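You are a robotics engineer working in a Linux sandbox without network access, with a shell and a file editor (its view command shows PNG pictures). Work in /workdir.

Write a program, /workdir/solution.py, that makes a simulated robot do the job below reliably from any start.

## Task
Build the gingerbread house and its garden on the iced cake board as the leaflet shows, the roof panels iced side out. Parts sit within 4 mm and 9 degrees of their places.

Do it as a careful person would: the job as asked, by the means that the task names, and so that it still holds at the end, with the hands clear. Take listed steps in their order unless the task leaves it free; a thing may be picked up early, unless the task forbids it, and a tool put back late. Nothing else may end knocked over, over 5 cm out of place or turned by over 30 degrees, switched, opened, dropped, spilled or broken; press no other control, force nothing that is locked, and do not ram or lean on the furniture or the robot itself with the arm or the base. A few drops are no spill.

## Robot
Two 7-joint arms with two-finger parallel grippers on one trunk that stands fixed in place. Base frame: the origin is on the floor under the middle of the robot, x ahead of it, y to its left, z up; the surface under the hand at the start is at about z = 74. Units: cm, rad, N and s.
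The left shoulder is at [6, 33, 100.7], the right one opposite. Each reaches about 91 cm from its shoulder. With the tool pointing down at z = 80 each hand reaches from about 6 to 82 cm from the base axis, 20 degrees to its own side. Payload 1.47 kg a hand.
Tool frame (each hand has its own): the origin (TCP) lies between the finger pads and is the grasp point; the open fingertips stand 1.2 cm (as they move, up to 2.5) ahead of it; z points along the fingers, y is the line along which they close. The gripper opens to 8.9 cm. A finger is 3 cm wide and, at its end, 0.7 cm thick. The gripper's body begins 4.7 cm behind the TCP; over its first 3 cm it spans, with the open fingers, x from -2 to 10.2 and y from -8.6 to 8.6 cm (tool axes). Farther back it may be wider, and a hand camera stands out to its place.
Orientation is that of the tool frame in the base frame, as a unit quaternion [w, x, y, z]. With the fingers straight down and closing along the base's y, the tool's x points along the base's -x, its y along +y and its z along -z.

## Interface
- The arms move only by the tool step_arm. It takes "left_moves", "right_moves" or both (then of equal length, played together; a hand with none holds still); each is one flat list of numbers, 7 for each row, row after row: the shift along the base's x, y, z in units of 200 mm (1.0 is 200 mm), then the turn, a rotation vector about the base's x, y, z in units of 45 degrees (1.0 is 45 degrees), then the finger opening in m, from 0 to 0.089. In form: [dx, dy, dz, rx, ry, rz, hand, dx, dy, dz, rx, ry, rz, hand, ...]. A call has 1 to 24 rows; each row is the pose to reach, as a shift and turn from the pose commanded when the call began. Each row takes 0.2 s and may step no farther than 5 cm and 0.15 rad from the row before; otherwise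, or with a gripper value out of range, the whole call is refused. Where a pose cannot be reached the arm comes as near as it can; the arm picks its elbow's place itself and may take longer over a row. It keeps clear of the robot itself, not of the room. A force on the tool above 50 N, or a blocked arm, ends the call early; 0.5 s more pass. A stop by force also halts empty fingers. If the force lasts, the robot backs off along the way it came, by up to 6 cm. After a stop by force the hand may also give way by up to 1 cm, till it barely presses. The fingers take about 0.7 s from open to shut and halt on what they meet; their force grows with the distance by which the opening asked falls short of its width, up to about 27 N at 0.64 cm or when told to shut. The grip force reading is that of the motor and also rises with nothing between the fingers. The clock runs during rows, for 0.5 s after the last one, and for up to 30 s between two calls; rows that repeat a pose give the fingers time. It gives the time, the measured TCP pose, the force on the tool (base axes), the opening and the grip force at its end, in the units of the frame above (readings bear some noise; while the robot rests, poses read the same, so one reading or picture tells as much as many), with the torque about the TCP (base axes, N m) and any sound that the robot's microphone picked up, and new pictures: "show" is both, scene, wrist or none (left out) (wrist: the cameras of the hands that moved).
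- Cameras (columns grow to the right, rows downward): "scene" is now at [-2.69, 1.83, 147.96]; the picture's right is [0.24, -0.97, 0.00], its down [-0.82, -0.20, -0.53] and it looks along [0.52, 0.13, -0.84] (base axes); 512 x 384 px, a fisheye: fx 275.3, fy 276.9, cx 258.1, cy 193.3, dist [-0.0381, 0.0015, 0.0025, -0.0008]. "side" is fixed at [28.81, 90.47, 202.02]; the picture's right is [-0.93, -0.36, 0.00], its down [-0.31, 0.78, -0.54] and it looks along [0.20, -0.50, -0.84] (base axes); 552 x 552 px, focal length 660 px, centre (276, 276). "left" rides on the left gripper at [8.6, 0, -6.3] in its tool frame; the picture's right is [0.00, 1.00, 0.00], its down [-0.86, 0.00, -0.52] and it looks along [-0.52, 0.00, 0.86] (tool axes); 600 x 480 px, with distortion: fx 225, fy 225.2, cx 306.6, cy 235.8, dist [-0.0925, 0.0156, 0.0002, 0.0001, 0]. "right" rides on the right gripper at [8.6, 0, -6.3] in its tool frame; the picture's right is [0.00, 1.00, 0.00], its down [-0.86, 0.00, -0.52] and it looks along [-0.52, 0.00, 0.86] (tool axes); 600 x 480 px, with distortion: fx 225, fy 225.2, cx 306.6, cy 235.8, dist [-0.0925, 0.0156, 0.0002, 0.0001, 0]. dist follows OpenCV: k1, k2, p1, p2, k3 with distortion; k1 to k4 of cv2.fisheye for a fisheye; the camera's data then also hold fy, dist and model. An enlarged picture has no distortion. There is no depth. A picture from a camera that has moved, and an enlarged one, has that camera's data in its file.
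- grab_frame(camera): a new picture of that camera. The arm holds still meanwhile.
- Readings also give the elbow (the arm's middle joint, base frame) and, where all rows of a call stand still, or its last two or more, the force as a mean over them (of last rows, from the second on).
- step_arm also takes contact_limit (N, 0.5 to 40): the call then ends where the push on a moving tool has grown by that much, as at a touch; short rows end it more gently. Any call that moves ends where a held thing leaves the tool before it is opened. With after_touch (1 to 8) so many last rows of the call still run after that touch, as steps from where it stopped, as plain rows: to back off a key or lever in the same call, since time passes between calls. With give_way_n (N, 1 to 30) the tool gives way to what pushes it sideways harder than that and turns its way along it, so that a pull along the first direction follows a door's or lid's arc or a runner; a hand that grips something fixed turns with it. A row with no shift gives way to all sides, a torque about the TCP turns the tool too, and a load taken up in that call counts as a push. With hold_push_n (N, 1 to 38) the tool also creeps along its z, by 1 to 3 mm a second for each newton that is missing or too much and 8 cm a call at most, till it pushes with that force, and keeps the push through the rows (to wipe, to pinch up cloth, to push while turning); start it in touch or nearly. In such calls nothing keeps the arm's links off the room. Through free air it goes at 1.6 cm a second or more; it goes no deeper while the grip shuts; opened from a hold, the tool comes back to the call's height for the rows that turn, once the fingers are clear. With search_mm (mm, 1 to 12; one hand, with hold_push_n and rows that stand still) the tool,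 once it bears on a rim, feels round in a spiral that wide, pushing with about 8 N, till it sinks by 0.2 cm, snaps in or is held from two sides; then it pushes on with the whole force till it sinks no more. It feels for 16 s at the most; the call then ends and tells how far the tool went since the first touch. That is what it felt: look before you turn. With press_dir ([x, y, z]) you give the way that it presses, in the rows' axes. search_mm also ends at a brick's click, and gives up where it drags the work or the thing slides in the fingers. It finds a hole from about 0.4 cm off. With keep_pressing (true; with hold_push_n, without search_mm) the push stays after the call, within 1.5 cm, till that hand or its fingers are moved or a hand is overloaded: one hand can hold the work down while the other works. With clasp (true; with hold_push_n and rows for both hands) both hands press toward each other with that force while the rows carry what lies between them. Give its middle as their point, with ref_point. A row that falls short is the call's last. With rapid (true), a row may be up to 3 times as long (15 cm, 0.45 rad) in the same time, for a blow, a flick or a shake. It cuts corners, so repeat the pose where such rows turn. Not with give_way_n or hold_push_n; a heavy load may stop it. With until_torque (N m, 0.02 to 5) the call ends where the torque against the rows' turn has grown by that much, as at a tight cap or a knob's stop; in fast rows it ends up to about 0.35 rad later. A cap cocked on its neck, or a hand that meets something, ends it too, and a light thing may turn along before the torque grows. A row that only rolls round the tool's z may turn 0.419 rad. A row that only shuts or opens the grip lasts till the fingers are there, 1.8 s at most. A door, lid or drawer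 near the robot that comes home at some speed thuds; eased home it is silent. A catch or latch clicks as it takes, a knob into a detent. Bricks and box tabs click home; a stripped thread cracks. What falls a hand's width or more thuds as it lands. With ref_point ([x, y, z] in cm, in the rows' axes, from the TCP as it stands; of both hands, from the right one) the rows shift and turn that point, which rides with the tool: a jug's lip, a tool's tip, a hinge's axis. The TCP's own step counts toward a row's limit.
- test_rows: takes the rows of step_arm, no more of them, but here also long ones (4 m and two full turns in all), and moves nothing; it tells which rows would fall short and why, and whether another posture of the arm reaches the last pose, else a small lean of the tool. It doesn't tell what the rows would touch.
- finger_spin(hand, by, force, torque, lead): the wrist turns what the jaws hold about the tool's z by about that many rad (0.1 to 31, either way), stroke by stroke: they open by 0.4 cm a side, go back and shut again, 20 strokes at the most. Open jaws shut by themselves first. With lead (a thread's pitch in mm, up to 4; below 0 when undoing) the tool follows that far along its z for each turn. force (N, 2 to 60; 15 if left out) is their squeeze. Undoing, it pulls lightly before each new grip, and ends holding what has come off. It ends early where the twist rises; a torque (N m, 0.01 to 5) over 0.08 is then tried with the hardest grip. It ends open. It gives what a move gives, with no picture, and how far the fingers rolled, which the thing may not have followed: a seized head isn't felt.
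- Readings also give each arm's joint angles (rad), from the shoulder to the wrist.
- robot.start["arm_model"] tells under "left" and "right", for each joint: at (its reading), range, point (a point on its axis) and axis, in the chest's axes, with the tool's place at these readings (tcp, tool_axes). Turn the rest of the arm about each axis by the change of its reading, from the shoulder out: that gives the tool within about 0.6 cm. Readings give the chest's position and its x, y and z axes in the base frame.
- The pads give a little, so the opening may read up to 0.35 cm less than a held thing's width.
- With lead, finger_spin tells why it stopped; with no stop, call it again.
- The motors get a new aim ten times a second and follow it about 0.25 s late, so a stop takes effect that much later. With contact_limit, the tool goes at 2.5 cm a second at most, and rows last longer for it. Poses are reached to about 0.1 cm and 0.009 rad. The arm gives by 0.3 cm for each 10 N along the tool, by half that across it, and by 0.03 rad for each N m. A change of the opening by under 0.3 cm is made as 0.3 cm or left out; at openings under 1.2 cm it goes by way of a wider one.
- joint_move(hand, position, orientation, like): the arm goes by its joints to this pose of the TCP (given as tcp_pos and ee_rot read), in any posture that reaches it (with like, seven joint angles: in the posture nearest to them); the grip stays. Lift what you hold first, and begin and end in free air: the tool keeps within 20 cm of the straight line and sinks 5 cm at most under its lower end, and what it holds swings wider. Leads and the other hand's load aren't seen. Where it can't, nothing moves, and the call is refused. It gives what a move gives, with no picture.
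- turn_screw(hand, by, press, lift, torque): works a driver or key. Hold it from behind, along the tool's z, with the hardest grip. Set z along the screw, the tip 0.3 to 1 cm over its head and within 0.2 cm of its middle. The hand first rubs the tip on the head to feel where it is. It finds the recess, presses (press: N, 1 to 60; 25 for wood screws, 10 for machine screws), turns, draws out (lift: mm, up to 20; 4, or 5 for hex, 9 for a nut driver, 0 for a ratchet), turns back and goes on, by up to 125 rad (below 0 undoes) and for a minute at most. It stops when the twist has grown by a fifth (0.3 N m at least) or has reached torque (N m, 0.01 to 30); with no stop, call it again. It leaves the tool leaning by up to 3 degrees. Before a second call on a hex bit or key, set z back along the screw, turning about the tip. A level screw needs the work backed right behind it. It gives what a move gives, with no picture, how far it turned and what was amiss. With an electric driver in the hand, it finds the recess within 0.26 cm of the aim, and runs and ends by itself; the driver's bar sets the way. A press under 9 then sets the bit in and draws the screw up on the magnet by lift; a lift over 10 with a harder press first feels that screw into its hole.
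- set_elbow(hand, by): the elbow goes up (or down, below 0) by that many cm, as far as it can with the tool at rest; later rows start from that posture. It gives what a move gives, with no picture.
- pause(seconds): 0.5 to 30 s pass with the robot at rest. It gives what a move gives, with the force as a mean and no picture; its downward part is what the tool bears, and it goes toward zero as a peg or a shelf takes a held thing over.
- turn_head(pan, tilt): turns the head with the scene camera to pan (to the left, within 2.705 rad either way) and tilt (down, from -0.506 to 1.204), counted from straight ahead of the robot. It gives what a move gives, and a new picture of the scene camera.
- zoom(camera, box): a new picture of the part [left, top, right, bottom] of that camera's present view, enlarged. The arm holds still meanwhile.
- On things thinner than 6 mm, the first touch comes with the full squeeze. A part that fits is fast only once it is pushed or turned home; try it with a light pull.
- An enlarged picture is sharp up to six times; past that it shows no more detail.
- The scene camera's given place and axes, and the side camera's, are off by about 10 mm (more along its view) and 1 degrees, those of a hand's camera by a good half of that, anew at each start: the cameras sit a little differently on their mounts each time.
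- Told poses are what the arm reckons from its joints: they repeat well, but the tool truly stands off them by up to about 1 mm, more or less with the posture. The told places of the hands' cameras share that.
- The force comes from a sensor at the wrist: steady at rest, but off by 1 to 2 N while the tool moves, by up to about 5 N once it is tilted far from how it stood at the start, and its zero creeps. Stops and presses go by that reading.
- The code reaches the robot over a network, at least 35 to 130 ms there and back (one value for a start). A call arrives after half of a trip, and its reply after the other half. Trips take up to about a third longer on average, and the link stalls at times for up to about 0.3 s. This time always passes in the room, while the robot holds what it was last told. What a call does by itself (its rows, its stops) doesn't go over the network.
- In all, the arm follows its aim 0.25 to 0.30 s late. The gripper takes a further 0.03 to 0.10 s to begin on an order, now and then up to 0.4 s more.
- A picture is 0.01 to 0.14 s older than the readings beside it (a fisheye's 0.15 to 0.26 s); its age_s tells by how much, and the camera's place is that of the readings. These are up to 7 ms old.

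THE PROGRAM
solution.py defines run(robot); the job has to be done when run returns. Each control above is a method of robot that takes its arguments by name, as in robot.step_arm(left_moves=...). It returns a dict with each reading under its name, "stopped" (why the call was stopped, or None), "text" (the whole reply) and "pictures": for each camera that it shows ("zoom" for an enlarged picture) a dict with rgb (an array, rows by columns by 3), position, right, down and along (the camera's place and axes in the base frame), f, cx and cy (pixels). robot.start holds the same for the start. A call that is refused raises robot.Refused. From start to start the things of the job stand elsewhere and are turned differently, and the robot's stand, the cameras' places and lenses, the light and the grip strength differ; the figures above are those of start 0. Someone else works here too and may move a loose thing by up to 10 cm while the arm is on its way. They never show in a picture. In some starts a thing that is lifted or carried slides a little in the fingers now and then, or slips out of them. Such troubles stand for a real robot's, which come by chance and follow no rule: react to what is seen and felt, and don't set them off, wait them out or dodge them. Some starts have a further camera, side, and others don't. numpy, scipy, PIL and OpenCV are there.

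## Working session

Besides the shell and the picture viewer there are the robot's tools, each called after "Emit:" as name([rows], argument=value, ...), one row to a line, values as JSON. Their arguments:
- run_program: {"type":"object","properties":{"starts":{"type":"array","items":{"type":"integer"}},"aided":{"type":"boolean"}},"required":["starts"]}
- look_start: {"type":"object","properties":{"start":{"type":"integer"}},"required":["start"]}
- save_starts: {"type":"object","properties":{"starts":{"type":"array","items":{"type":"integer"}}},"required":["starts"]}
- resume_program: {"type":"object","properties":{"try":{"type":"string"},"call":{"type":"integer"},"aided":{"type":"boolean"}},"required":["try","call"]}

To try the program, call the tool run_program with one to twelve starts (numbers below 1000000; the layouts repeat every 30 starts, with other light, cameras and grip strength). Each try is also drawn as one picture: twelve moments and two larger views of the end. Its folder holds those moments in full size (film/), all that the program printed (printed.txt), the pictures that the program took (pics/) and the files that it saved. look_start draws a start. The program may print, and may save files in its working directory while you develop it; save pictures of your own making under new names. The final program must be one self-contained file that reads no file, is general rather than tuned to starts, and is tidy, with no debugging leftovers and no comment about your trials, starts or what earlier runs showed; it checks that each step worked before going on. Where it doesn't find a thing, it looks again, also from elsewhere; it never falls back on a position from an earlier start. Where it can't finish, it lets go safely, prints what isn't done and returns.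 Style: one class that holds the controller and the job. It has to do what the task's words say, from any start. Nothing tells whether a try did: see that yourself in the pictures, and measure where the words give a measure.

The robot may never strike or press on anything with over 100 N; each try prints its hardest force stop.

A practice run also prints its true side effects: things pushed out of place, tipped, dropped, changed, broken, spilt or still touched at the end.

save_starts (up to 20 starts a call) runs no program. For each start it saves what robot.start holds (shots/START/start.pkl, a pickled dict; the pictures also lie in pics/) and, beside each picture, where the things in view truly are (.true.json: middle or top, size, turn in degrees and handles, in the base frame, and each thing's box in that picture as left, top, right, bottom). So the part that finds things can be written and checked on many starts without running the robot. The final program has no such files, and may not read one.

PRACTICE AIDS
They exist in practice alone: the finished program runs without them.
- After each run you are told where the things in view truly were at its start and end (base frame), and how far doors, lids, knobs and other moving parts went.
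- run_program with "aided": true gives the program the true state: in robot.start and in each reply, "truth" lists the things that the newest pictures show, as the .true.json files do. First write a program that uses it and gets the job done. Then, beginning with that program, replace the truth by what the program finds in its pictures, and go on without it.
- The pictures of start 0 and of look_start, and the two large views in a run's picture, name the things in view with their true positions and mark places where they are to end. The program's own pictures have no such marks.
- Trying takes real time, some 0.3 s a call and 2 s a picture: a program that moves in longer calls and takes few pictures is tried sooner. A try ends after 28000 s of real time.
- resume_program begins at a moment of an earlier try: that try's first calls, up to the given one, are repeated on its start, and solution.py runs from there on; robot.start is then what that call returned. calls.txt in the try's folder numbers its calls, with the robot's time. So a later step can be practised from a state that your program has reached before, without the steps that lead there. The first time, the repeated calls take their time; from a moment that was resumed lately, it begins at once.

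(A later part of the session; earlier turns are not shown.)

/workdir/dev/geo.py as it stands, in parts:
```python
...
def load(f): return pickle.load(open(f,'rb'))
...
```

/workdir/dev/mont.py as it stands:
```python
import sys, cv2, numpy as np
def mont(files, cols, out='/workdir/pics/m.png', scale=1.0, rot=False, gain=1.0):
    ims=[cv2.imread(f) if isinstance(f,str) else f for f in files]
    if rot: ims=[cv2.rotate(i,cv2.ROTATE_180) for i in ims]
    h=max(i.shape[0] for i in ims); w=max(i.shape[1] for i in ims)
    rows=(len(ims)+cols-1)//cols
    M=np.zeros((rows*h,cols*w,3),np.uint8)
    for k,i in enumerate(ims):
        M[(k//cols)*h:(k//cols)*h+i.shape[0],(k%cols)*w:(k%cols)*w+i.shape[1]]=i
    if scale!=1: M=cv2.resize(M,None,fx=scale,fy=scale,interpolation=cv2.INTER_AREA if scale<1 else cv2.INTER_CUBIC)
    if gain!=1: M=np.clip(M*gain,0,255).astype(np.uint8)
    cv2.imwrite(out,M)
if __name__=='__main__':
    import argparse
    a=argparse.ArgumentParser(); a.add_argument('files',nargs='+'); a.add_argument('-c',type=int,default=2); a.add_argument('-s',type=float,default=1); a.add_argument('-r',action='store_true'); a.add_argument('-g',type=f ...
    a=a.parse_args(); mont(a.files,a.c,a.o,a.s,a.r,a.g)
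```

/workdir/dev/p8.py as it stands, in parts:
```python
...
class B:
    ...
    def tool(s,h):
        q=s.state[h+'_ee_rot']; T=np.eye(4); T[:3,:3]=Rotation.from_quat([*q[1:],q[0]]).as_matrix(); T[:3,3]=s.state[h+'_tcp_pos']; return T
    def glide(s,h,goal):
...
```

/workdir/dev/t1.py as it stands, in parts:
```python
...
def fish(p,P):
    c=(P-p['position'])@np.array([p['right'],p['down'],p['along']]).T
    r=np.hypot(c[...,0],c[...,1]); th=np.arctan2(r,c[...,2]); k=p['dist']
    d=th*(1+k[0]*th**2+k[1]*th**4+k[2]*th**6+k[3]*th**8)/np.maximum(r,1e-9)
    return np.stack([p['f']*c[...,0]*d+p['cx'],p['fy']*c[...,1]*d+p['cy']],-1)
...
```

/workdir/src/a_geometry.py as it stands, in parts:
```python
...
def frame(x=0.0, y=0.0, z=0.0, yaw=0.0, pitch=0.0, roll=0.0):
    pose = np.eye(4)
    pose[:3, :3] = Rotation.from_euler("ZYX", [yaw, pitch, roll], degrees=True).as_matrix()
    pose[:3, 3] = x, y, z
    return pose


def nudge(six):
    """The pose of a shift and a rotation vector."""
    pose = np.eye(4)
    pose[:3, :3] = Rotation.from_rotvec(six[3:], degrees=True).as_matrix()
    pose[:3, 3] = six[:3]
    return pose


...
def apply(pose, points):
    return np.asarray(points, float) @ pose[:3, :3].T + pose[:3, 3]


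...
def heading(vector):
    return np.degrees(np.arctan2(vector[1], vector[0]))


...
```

View /workdir/pics/m.png

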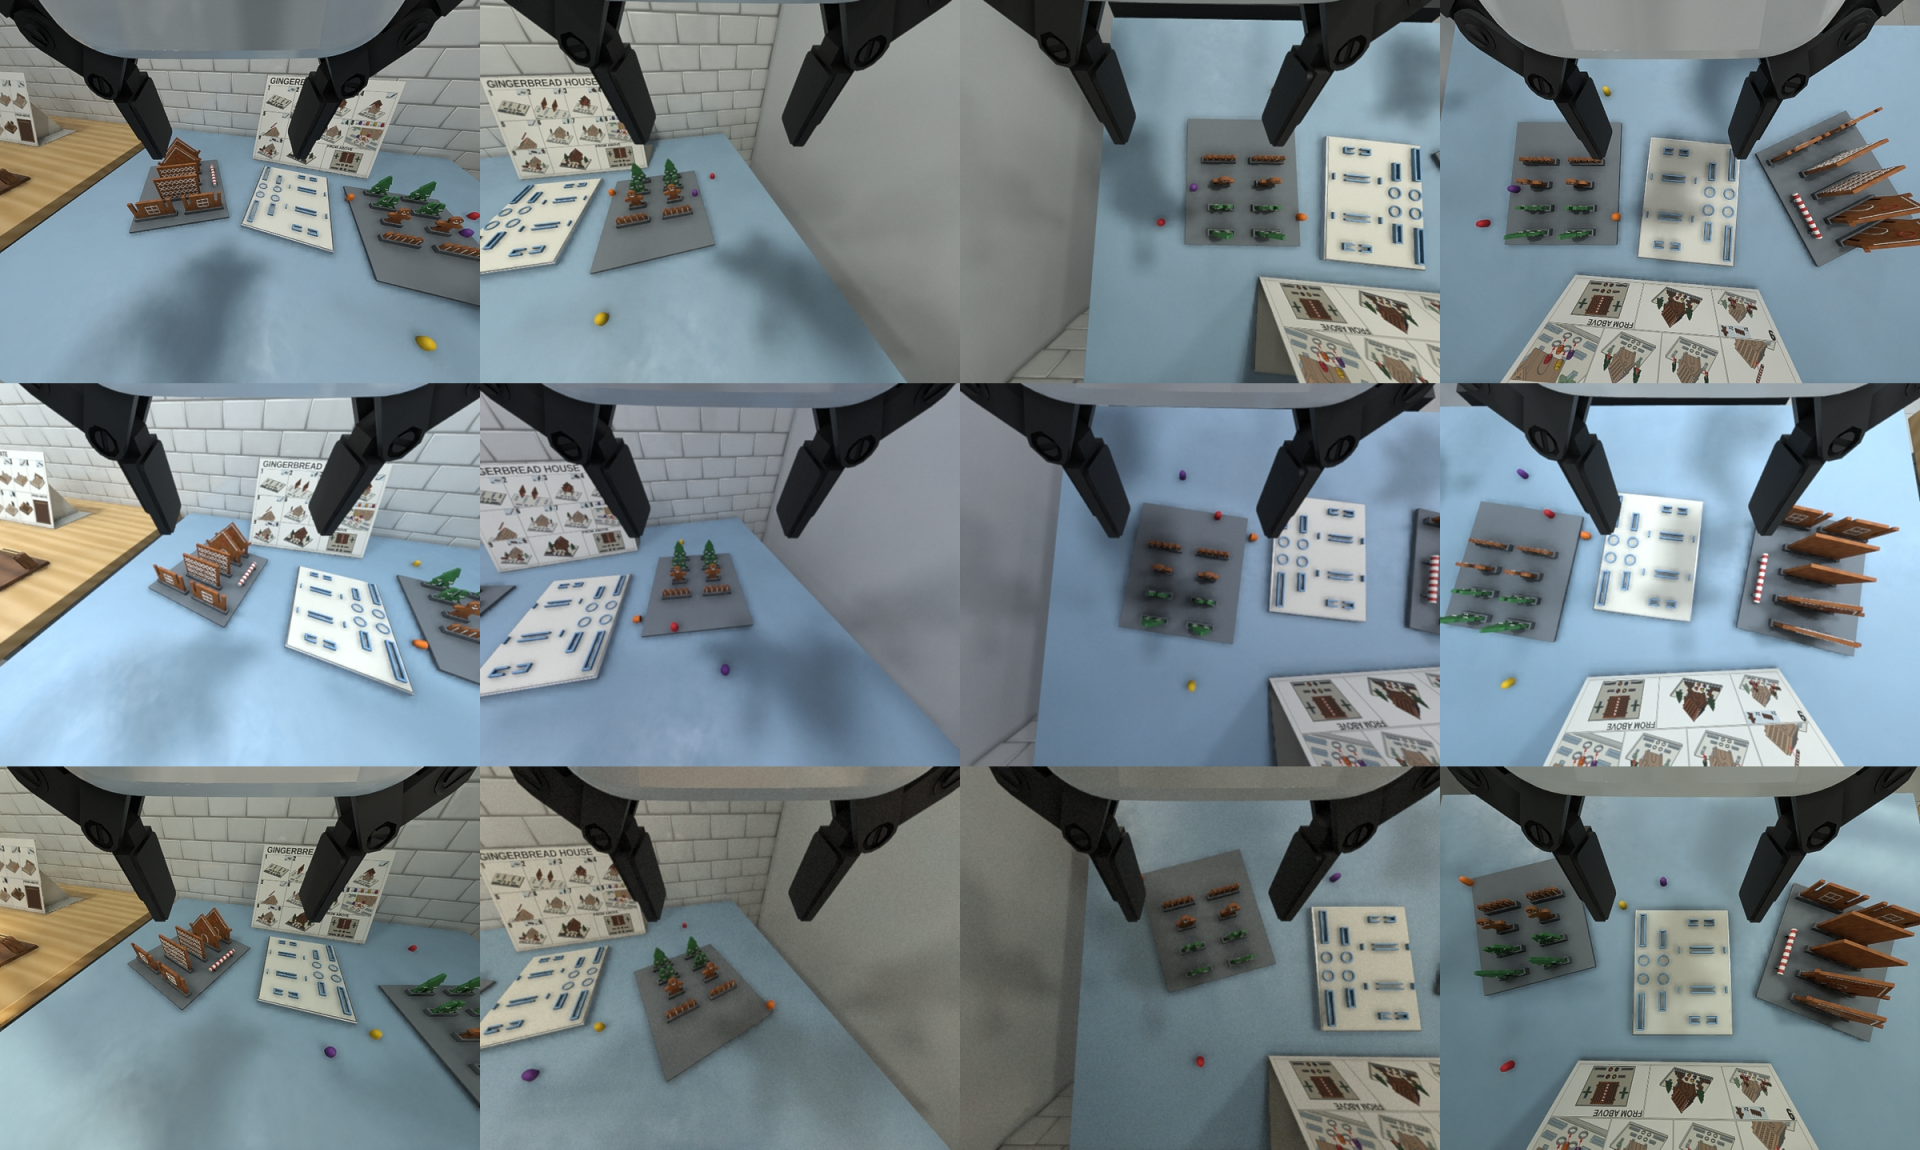

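View /workdir/pics/m2.png

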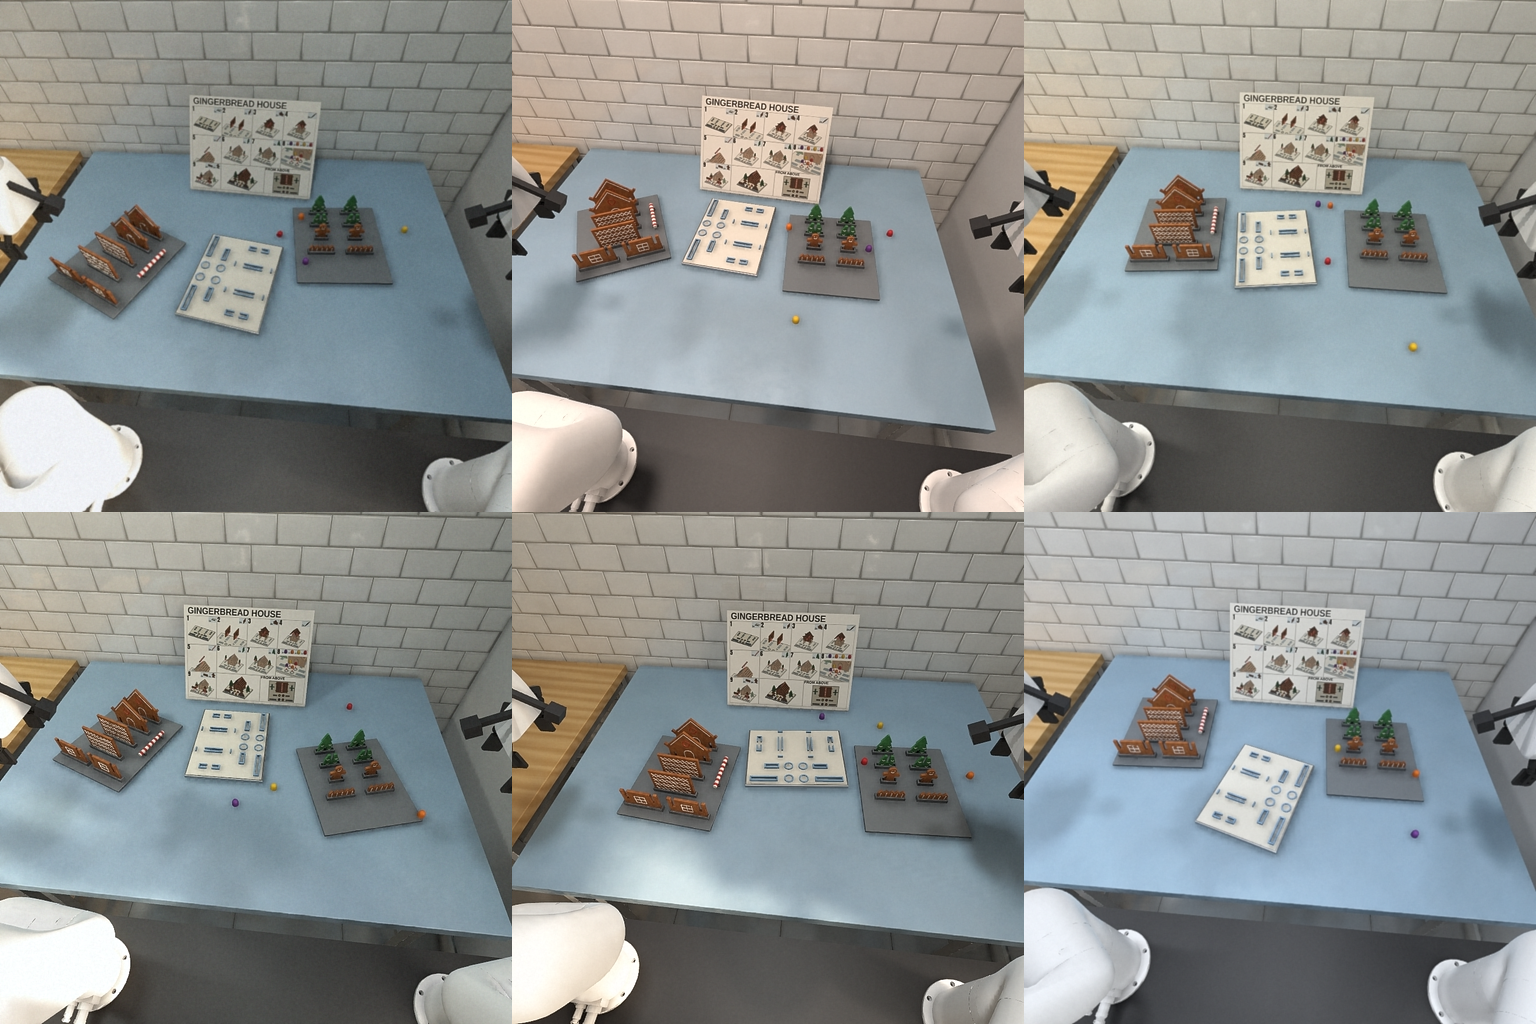

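```bash
cd /workdir/dev; cat > t2.py <<'E'
import pickle,json,numpy as np,cv2,sys
exec(open('../src/a_geometry.py').read())
from mont import mont
np.set_printoptions(suppress=True,linewidth=200,precision=2)
def truth(s):
    T=json.load(open(f'../shots/{s}/pics/000_scene.true.json'))['things']
    for c in ('left','right','side'):
        for t in json.load(open(f'../shots/{s}/pics/000_{c}.true.json'))['things']:
            if not any(t['centre']==u['centre'] for u in T): T.append(t)
    return T
def rackposes(s):
    T=truth(s); out={}
    for key,names in (('house',('gingerbread wall','gingerbread roof panel','gingerbread gable','candy stick')),('garden',('gingerbread fence','gingerbread man','tree foot','tree top'))):
        P=[np.array([t['centre'] for t in T if t['name']==n]) for n in names]
        o=P[0].mean(0); far=P[2 if key=='house' else 3].mean(0)
        F=frame(o[0],o[1],74,heading(far-o)-90)
        out[key]=(F,np.vstack([np.array(sorted(apply(inv(F),p).tolist(),key=lambda q:(round(q[1]/3),q[0]))) for p in P]))
    b=[t for t in T if 'board' in t['name']][0]
    out['board']=(frame(*b['centre'][:2],74,b['yaw']),None)
    return out
if __name__=='__main__':
    R=[rackposes(s) for s in range(10)]
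    for k in ('house','garden'):
        A=np.array([r[k][1] for r in R]); print(k); print(np.hstack([A.mean(0),A.std(0)]))
    he=pickle.load(open('he0.pkl','rb')); ims=[]
    for key,f,h in (('house','sD','left'),('house','sA','left'),('garden','sC','right'),('garden','sB','right')):
        p=pickle.load(open(f'../runs/011_start0/{f}.pkl','rb'))
        C=np.eye(4); C[:3,:3]=np.array([p['right'],p['down'],p['along']]).T; C[:3,3]=p['position']; C=C@nudge(he[h])
        S=16; y0=-14 if key=='garden' else -8
        X,Y=np.meshgrid(np.arange(-16,16,1/S),np.arange(y0+38,y0,-1/S))
        c=apply(inv(C)@R[0][key][0],np.stack([X,Y,0*X+1],-1)); uv=(c[...,:2]/c[...,2:]*p['f']+(p['cx'],p['cy'])).astype(np.float32)
        im=cv2.remap(p['rgb'][:,:,::-1].copy(),uv[...,0],uv[...,1],cv2.INTER_CUBIC); im=np.clip(im*1.5,0,255).astype(np.uint8)
        for x in range(-15,16): cv2.line(im,(int((x+16)*S),0),(int((x+16)*S),1000 if x%5==0 else 8),(0,0,255),1)
        for y in range(y0,y0+38):
            cv2.line(im,(0,int((y0+38-y)*S)),(1000 if y%5==0 else 8,int((y0+38-y)*S)),(0,0,255),1)
            if y%5==0: cv2.putText(im,str(y),(10,int((y0+38-y)*S)),0,.5,(0,255,255))
        ims.append(im)
    mont(ims,4)
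E
python t2.py
```

```text
house
[[-6.4  -0.01  4.2   0.03  0.02  0.  ]
 [ 6.4   0.01  4.2   0.03  0.02  0.  ]
 [-0.    6.01  5.2   0.03  0.02  0.  ]
 [ 0.   11.8   5.2   0.03  0.02  0.  ]
 [-0.01 17.99  6.9   0.02  0.04  0.  ]
 [ 0.01 23.48  6.9   0.02  0.03  0.  ]
 [10.42 14.5   2.3   0.03  0.03  0.  ]]
garden
[[-5.5   0.    2.6   0.02  0.01  0.  ]
 [ 5.5  -0.    2.6   0.02  0.01  0.  ]
 [-5.    5.5   4.1   0.02  0.03  0.  ]
 [ 5.    5.5   4.1   0.03  0.03  0.  ]
 [-5.   11.    3.5   0.02  0.03  0.  ]
 [ 5.01 11.    3.5   0.02  0.02  0.  ]
 [-5.   16.52  4.8   0.01  0.03  0.  ]
 [ 5.   16.51  4.8   0.01  0.03  0.  ]]
```

View /workdir/pics/m.png

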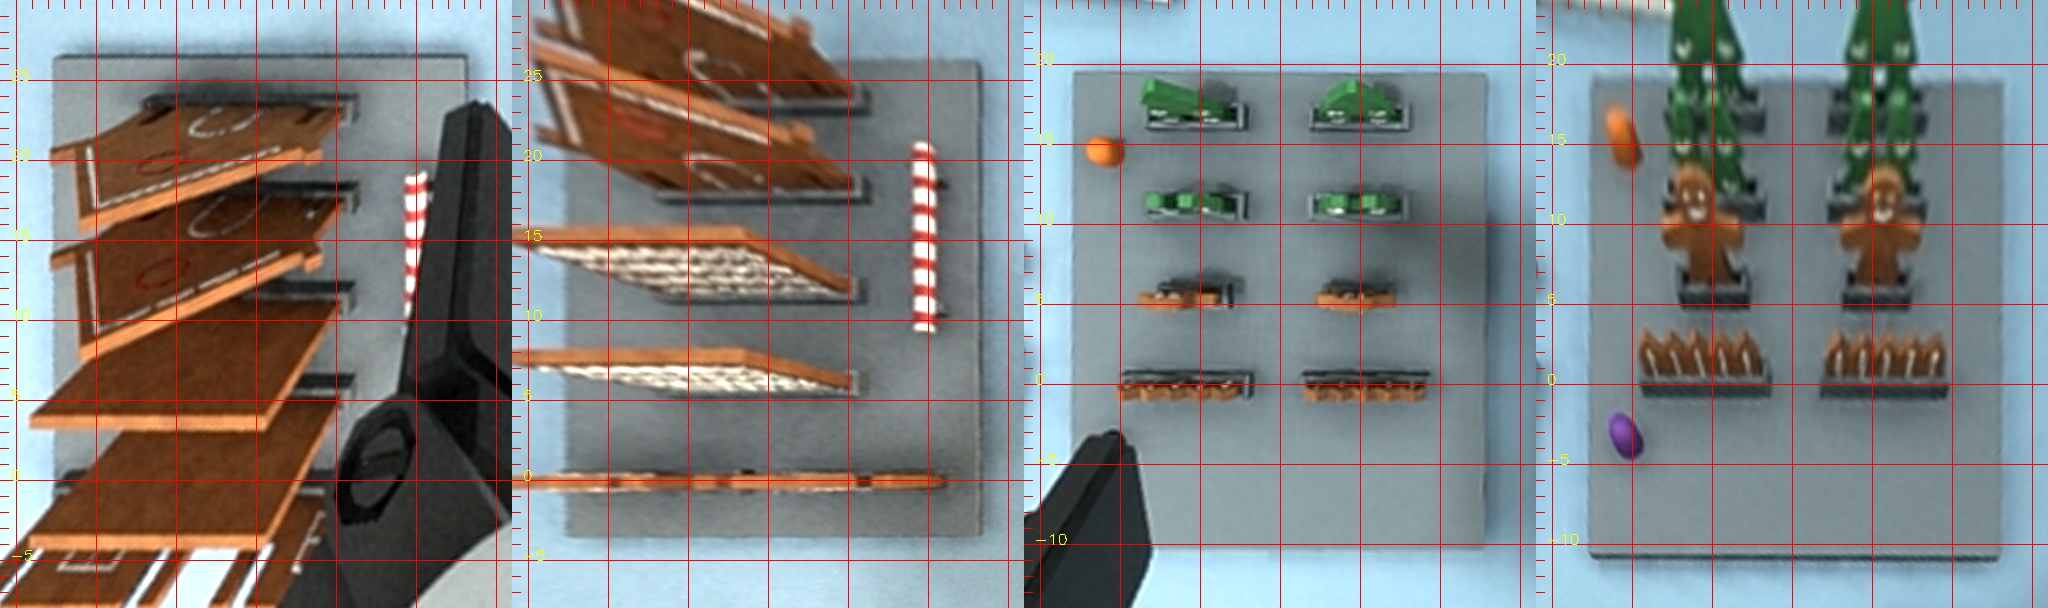

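```bash
cd /workdir/dev; ls ../runs/008_start0/*.png | tr '\n' ' '; cat > t3.py <<'E'
import pickle,json,numpy as np,cv2,sys,glob
exec(open('../src/a_geometry.py').read())
from mont import mont
he=pickle.load(open('he0.pkl','rb')); ims=[]
def toolpose(st,h):
    q=st[h+'_ee_rot']; T=np.eye(4); T[:3,:3]=Rotation.from_quat([*q[1:],q[0]]).as_matrix(); T[:3,3]=st[h+'_tcp_pos']; return T
for f in sorted(glob.glob('../runs/008_start0/g[xy]*.pkl')):
    p=pickle.load(open(f,'rb')); st=p['state']
    C=np.eye(4); C[:3,:3]=np.array([p['right'],p['down'],p['along']]).T; C[:3,3]=p['position']; C=C@nudge(he['left'])
    T=inv(C)@toolpose(st,'right'); c=inv(T)[:3,3]
    print(f,st['right_opening'],np.round(c,1),p['f'])
    S=18; A,Z=np.meshgrid(np.arange(-12,12,1/S),np.arange(-18,4,1/S))
    P=np.stack([A,0*A,Z],-1) if abs(c[1])>abs(c[0]) else np.stack([0*A,A,Z],-1)
    q=apply(T,P); uv=(q[...,:2]/q[...,2:]*p['f']+(p['cx'],p['cy'])).astype(np.float32)
    im=cv2.remap(p['rgb'][:,:,::-1].copy(),uv[...,0],uv[...,1],cv2.INTER_CUBIC); im=(255*(im/255)**0.6).astype(np.uint8)
    for x in range(-12,12,2): cv2.line(im,((x+12)*S,0),((x+12)*S,1000),(0,0,255) if x==0 else (0,200,200),1)
    for z in range(-18,4,2): cv2.line(im,(0,(z+18)*S),(1000,(z+18)*S),(0,0,255) if z==0 else (0,200,200),1)
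    cv2.putText(im,f[-12:],(5,20),0,.6,(0,0,255)); ims.append(im)
mont(ims,4)
E
python t3.py
```

```text
../runs/008_start0/cal_left0.png ../runs/008_start0/cal_left1.png ../runs/008_start0/cal_left2.png ../runs/008_start0/cal_left3.png ../runs/008_start0/cal_left4.png ../runs/008_start0/cal_left5.png ../runs/008_start0/cal_left6.png ../runs/008_start0/cal_left7.png ../runs/008_start0/cal_right0.png ../runs/008_start0/cal_right1.png ../runs/008_start0/cal_right2.png ../runs/008_start0/cal_right3.png ../runs/008_start0/cal_right4.png ../runs/008_start0/cal_right5.png ../runs/008_start0/cal_right6.png ../runs/008_start0/cal_right7.png ../runs/008_start0/film.png ../runs/008_start0/gx0.7.png ../runs/008_start0/gx0.png ../runs/008_start0/gx1.6.png ../runs/008_start0/gx3.png ../runs/008_start0/gx5.png ../runs/008_start0/gx8.9.png ../runs/008_start0/gy1.6.png ../runs/008_start0/gy8.9.png ../runs/008_start0/gx0.7.pkl 0.82 [-32.4   0.    0.4] 602.7
../runs/008_start0/gx0.pkl 0.0 [-32.4   0.    0.4] 602.7
../runs/008_start0/gx1.6.pkl 1.6 [-32.4   0.    0.4] 602.7
../runs/008_start0/gx3.pkl 2.99 [-32.4   0.    0.4] 602.7
../runs/008_start0/gx5.pkl 5.0 [-32.4   0.    0.4] 602.7
../runs/008_start0/gx8.9.pkl 8.87 [-32.5   0.    0.4] 602.7
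../runs/008_start0/gy1.6.pkl 1.56 [ -0.4 -32.4   0.6] 603.4
../runs/008_start0/gy8.9.pkl 8.87 [ -0.4 -32.4   0.6] 603.4
```

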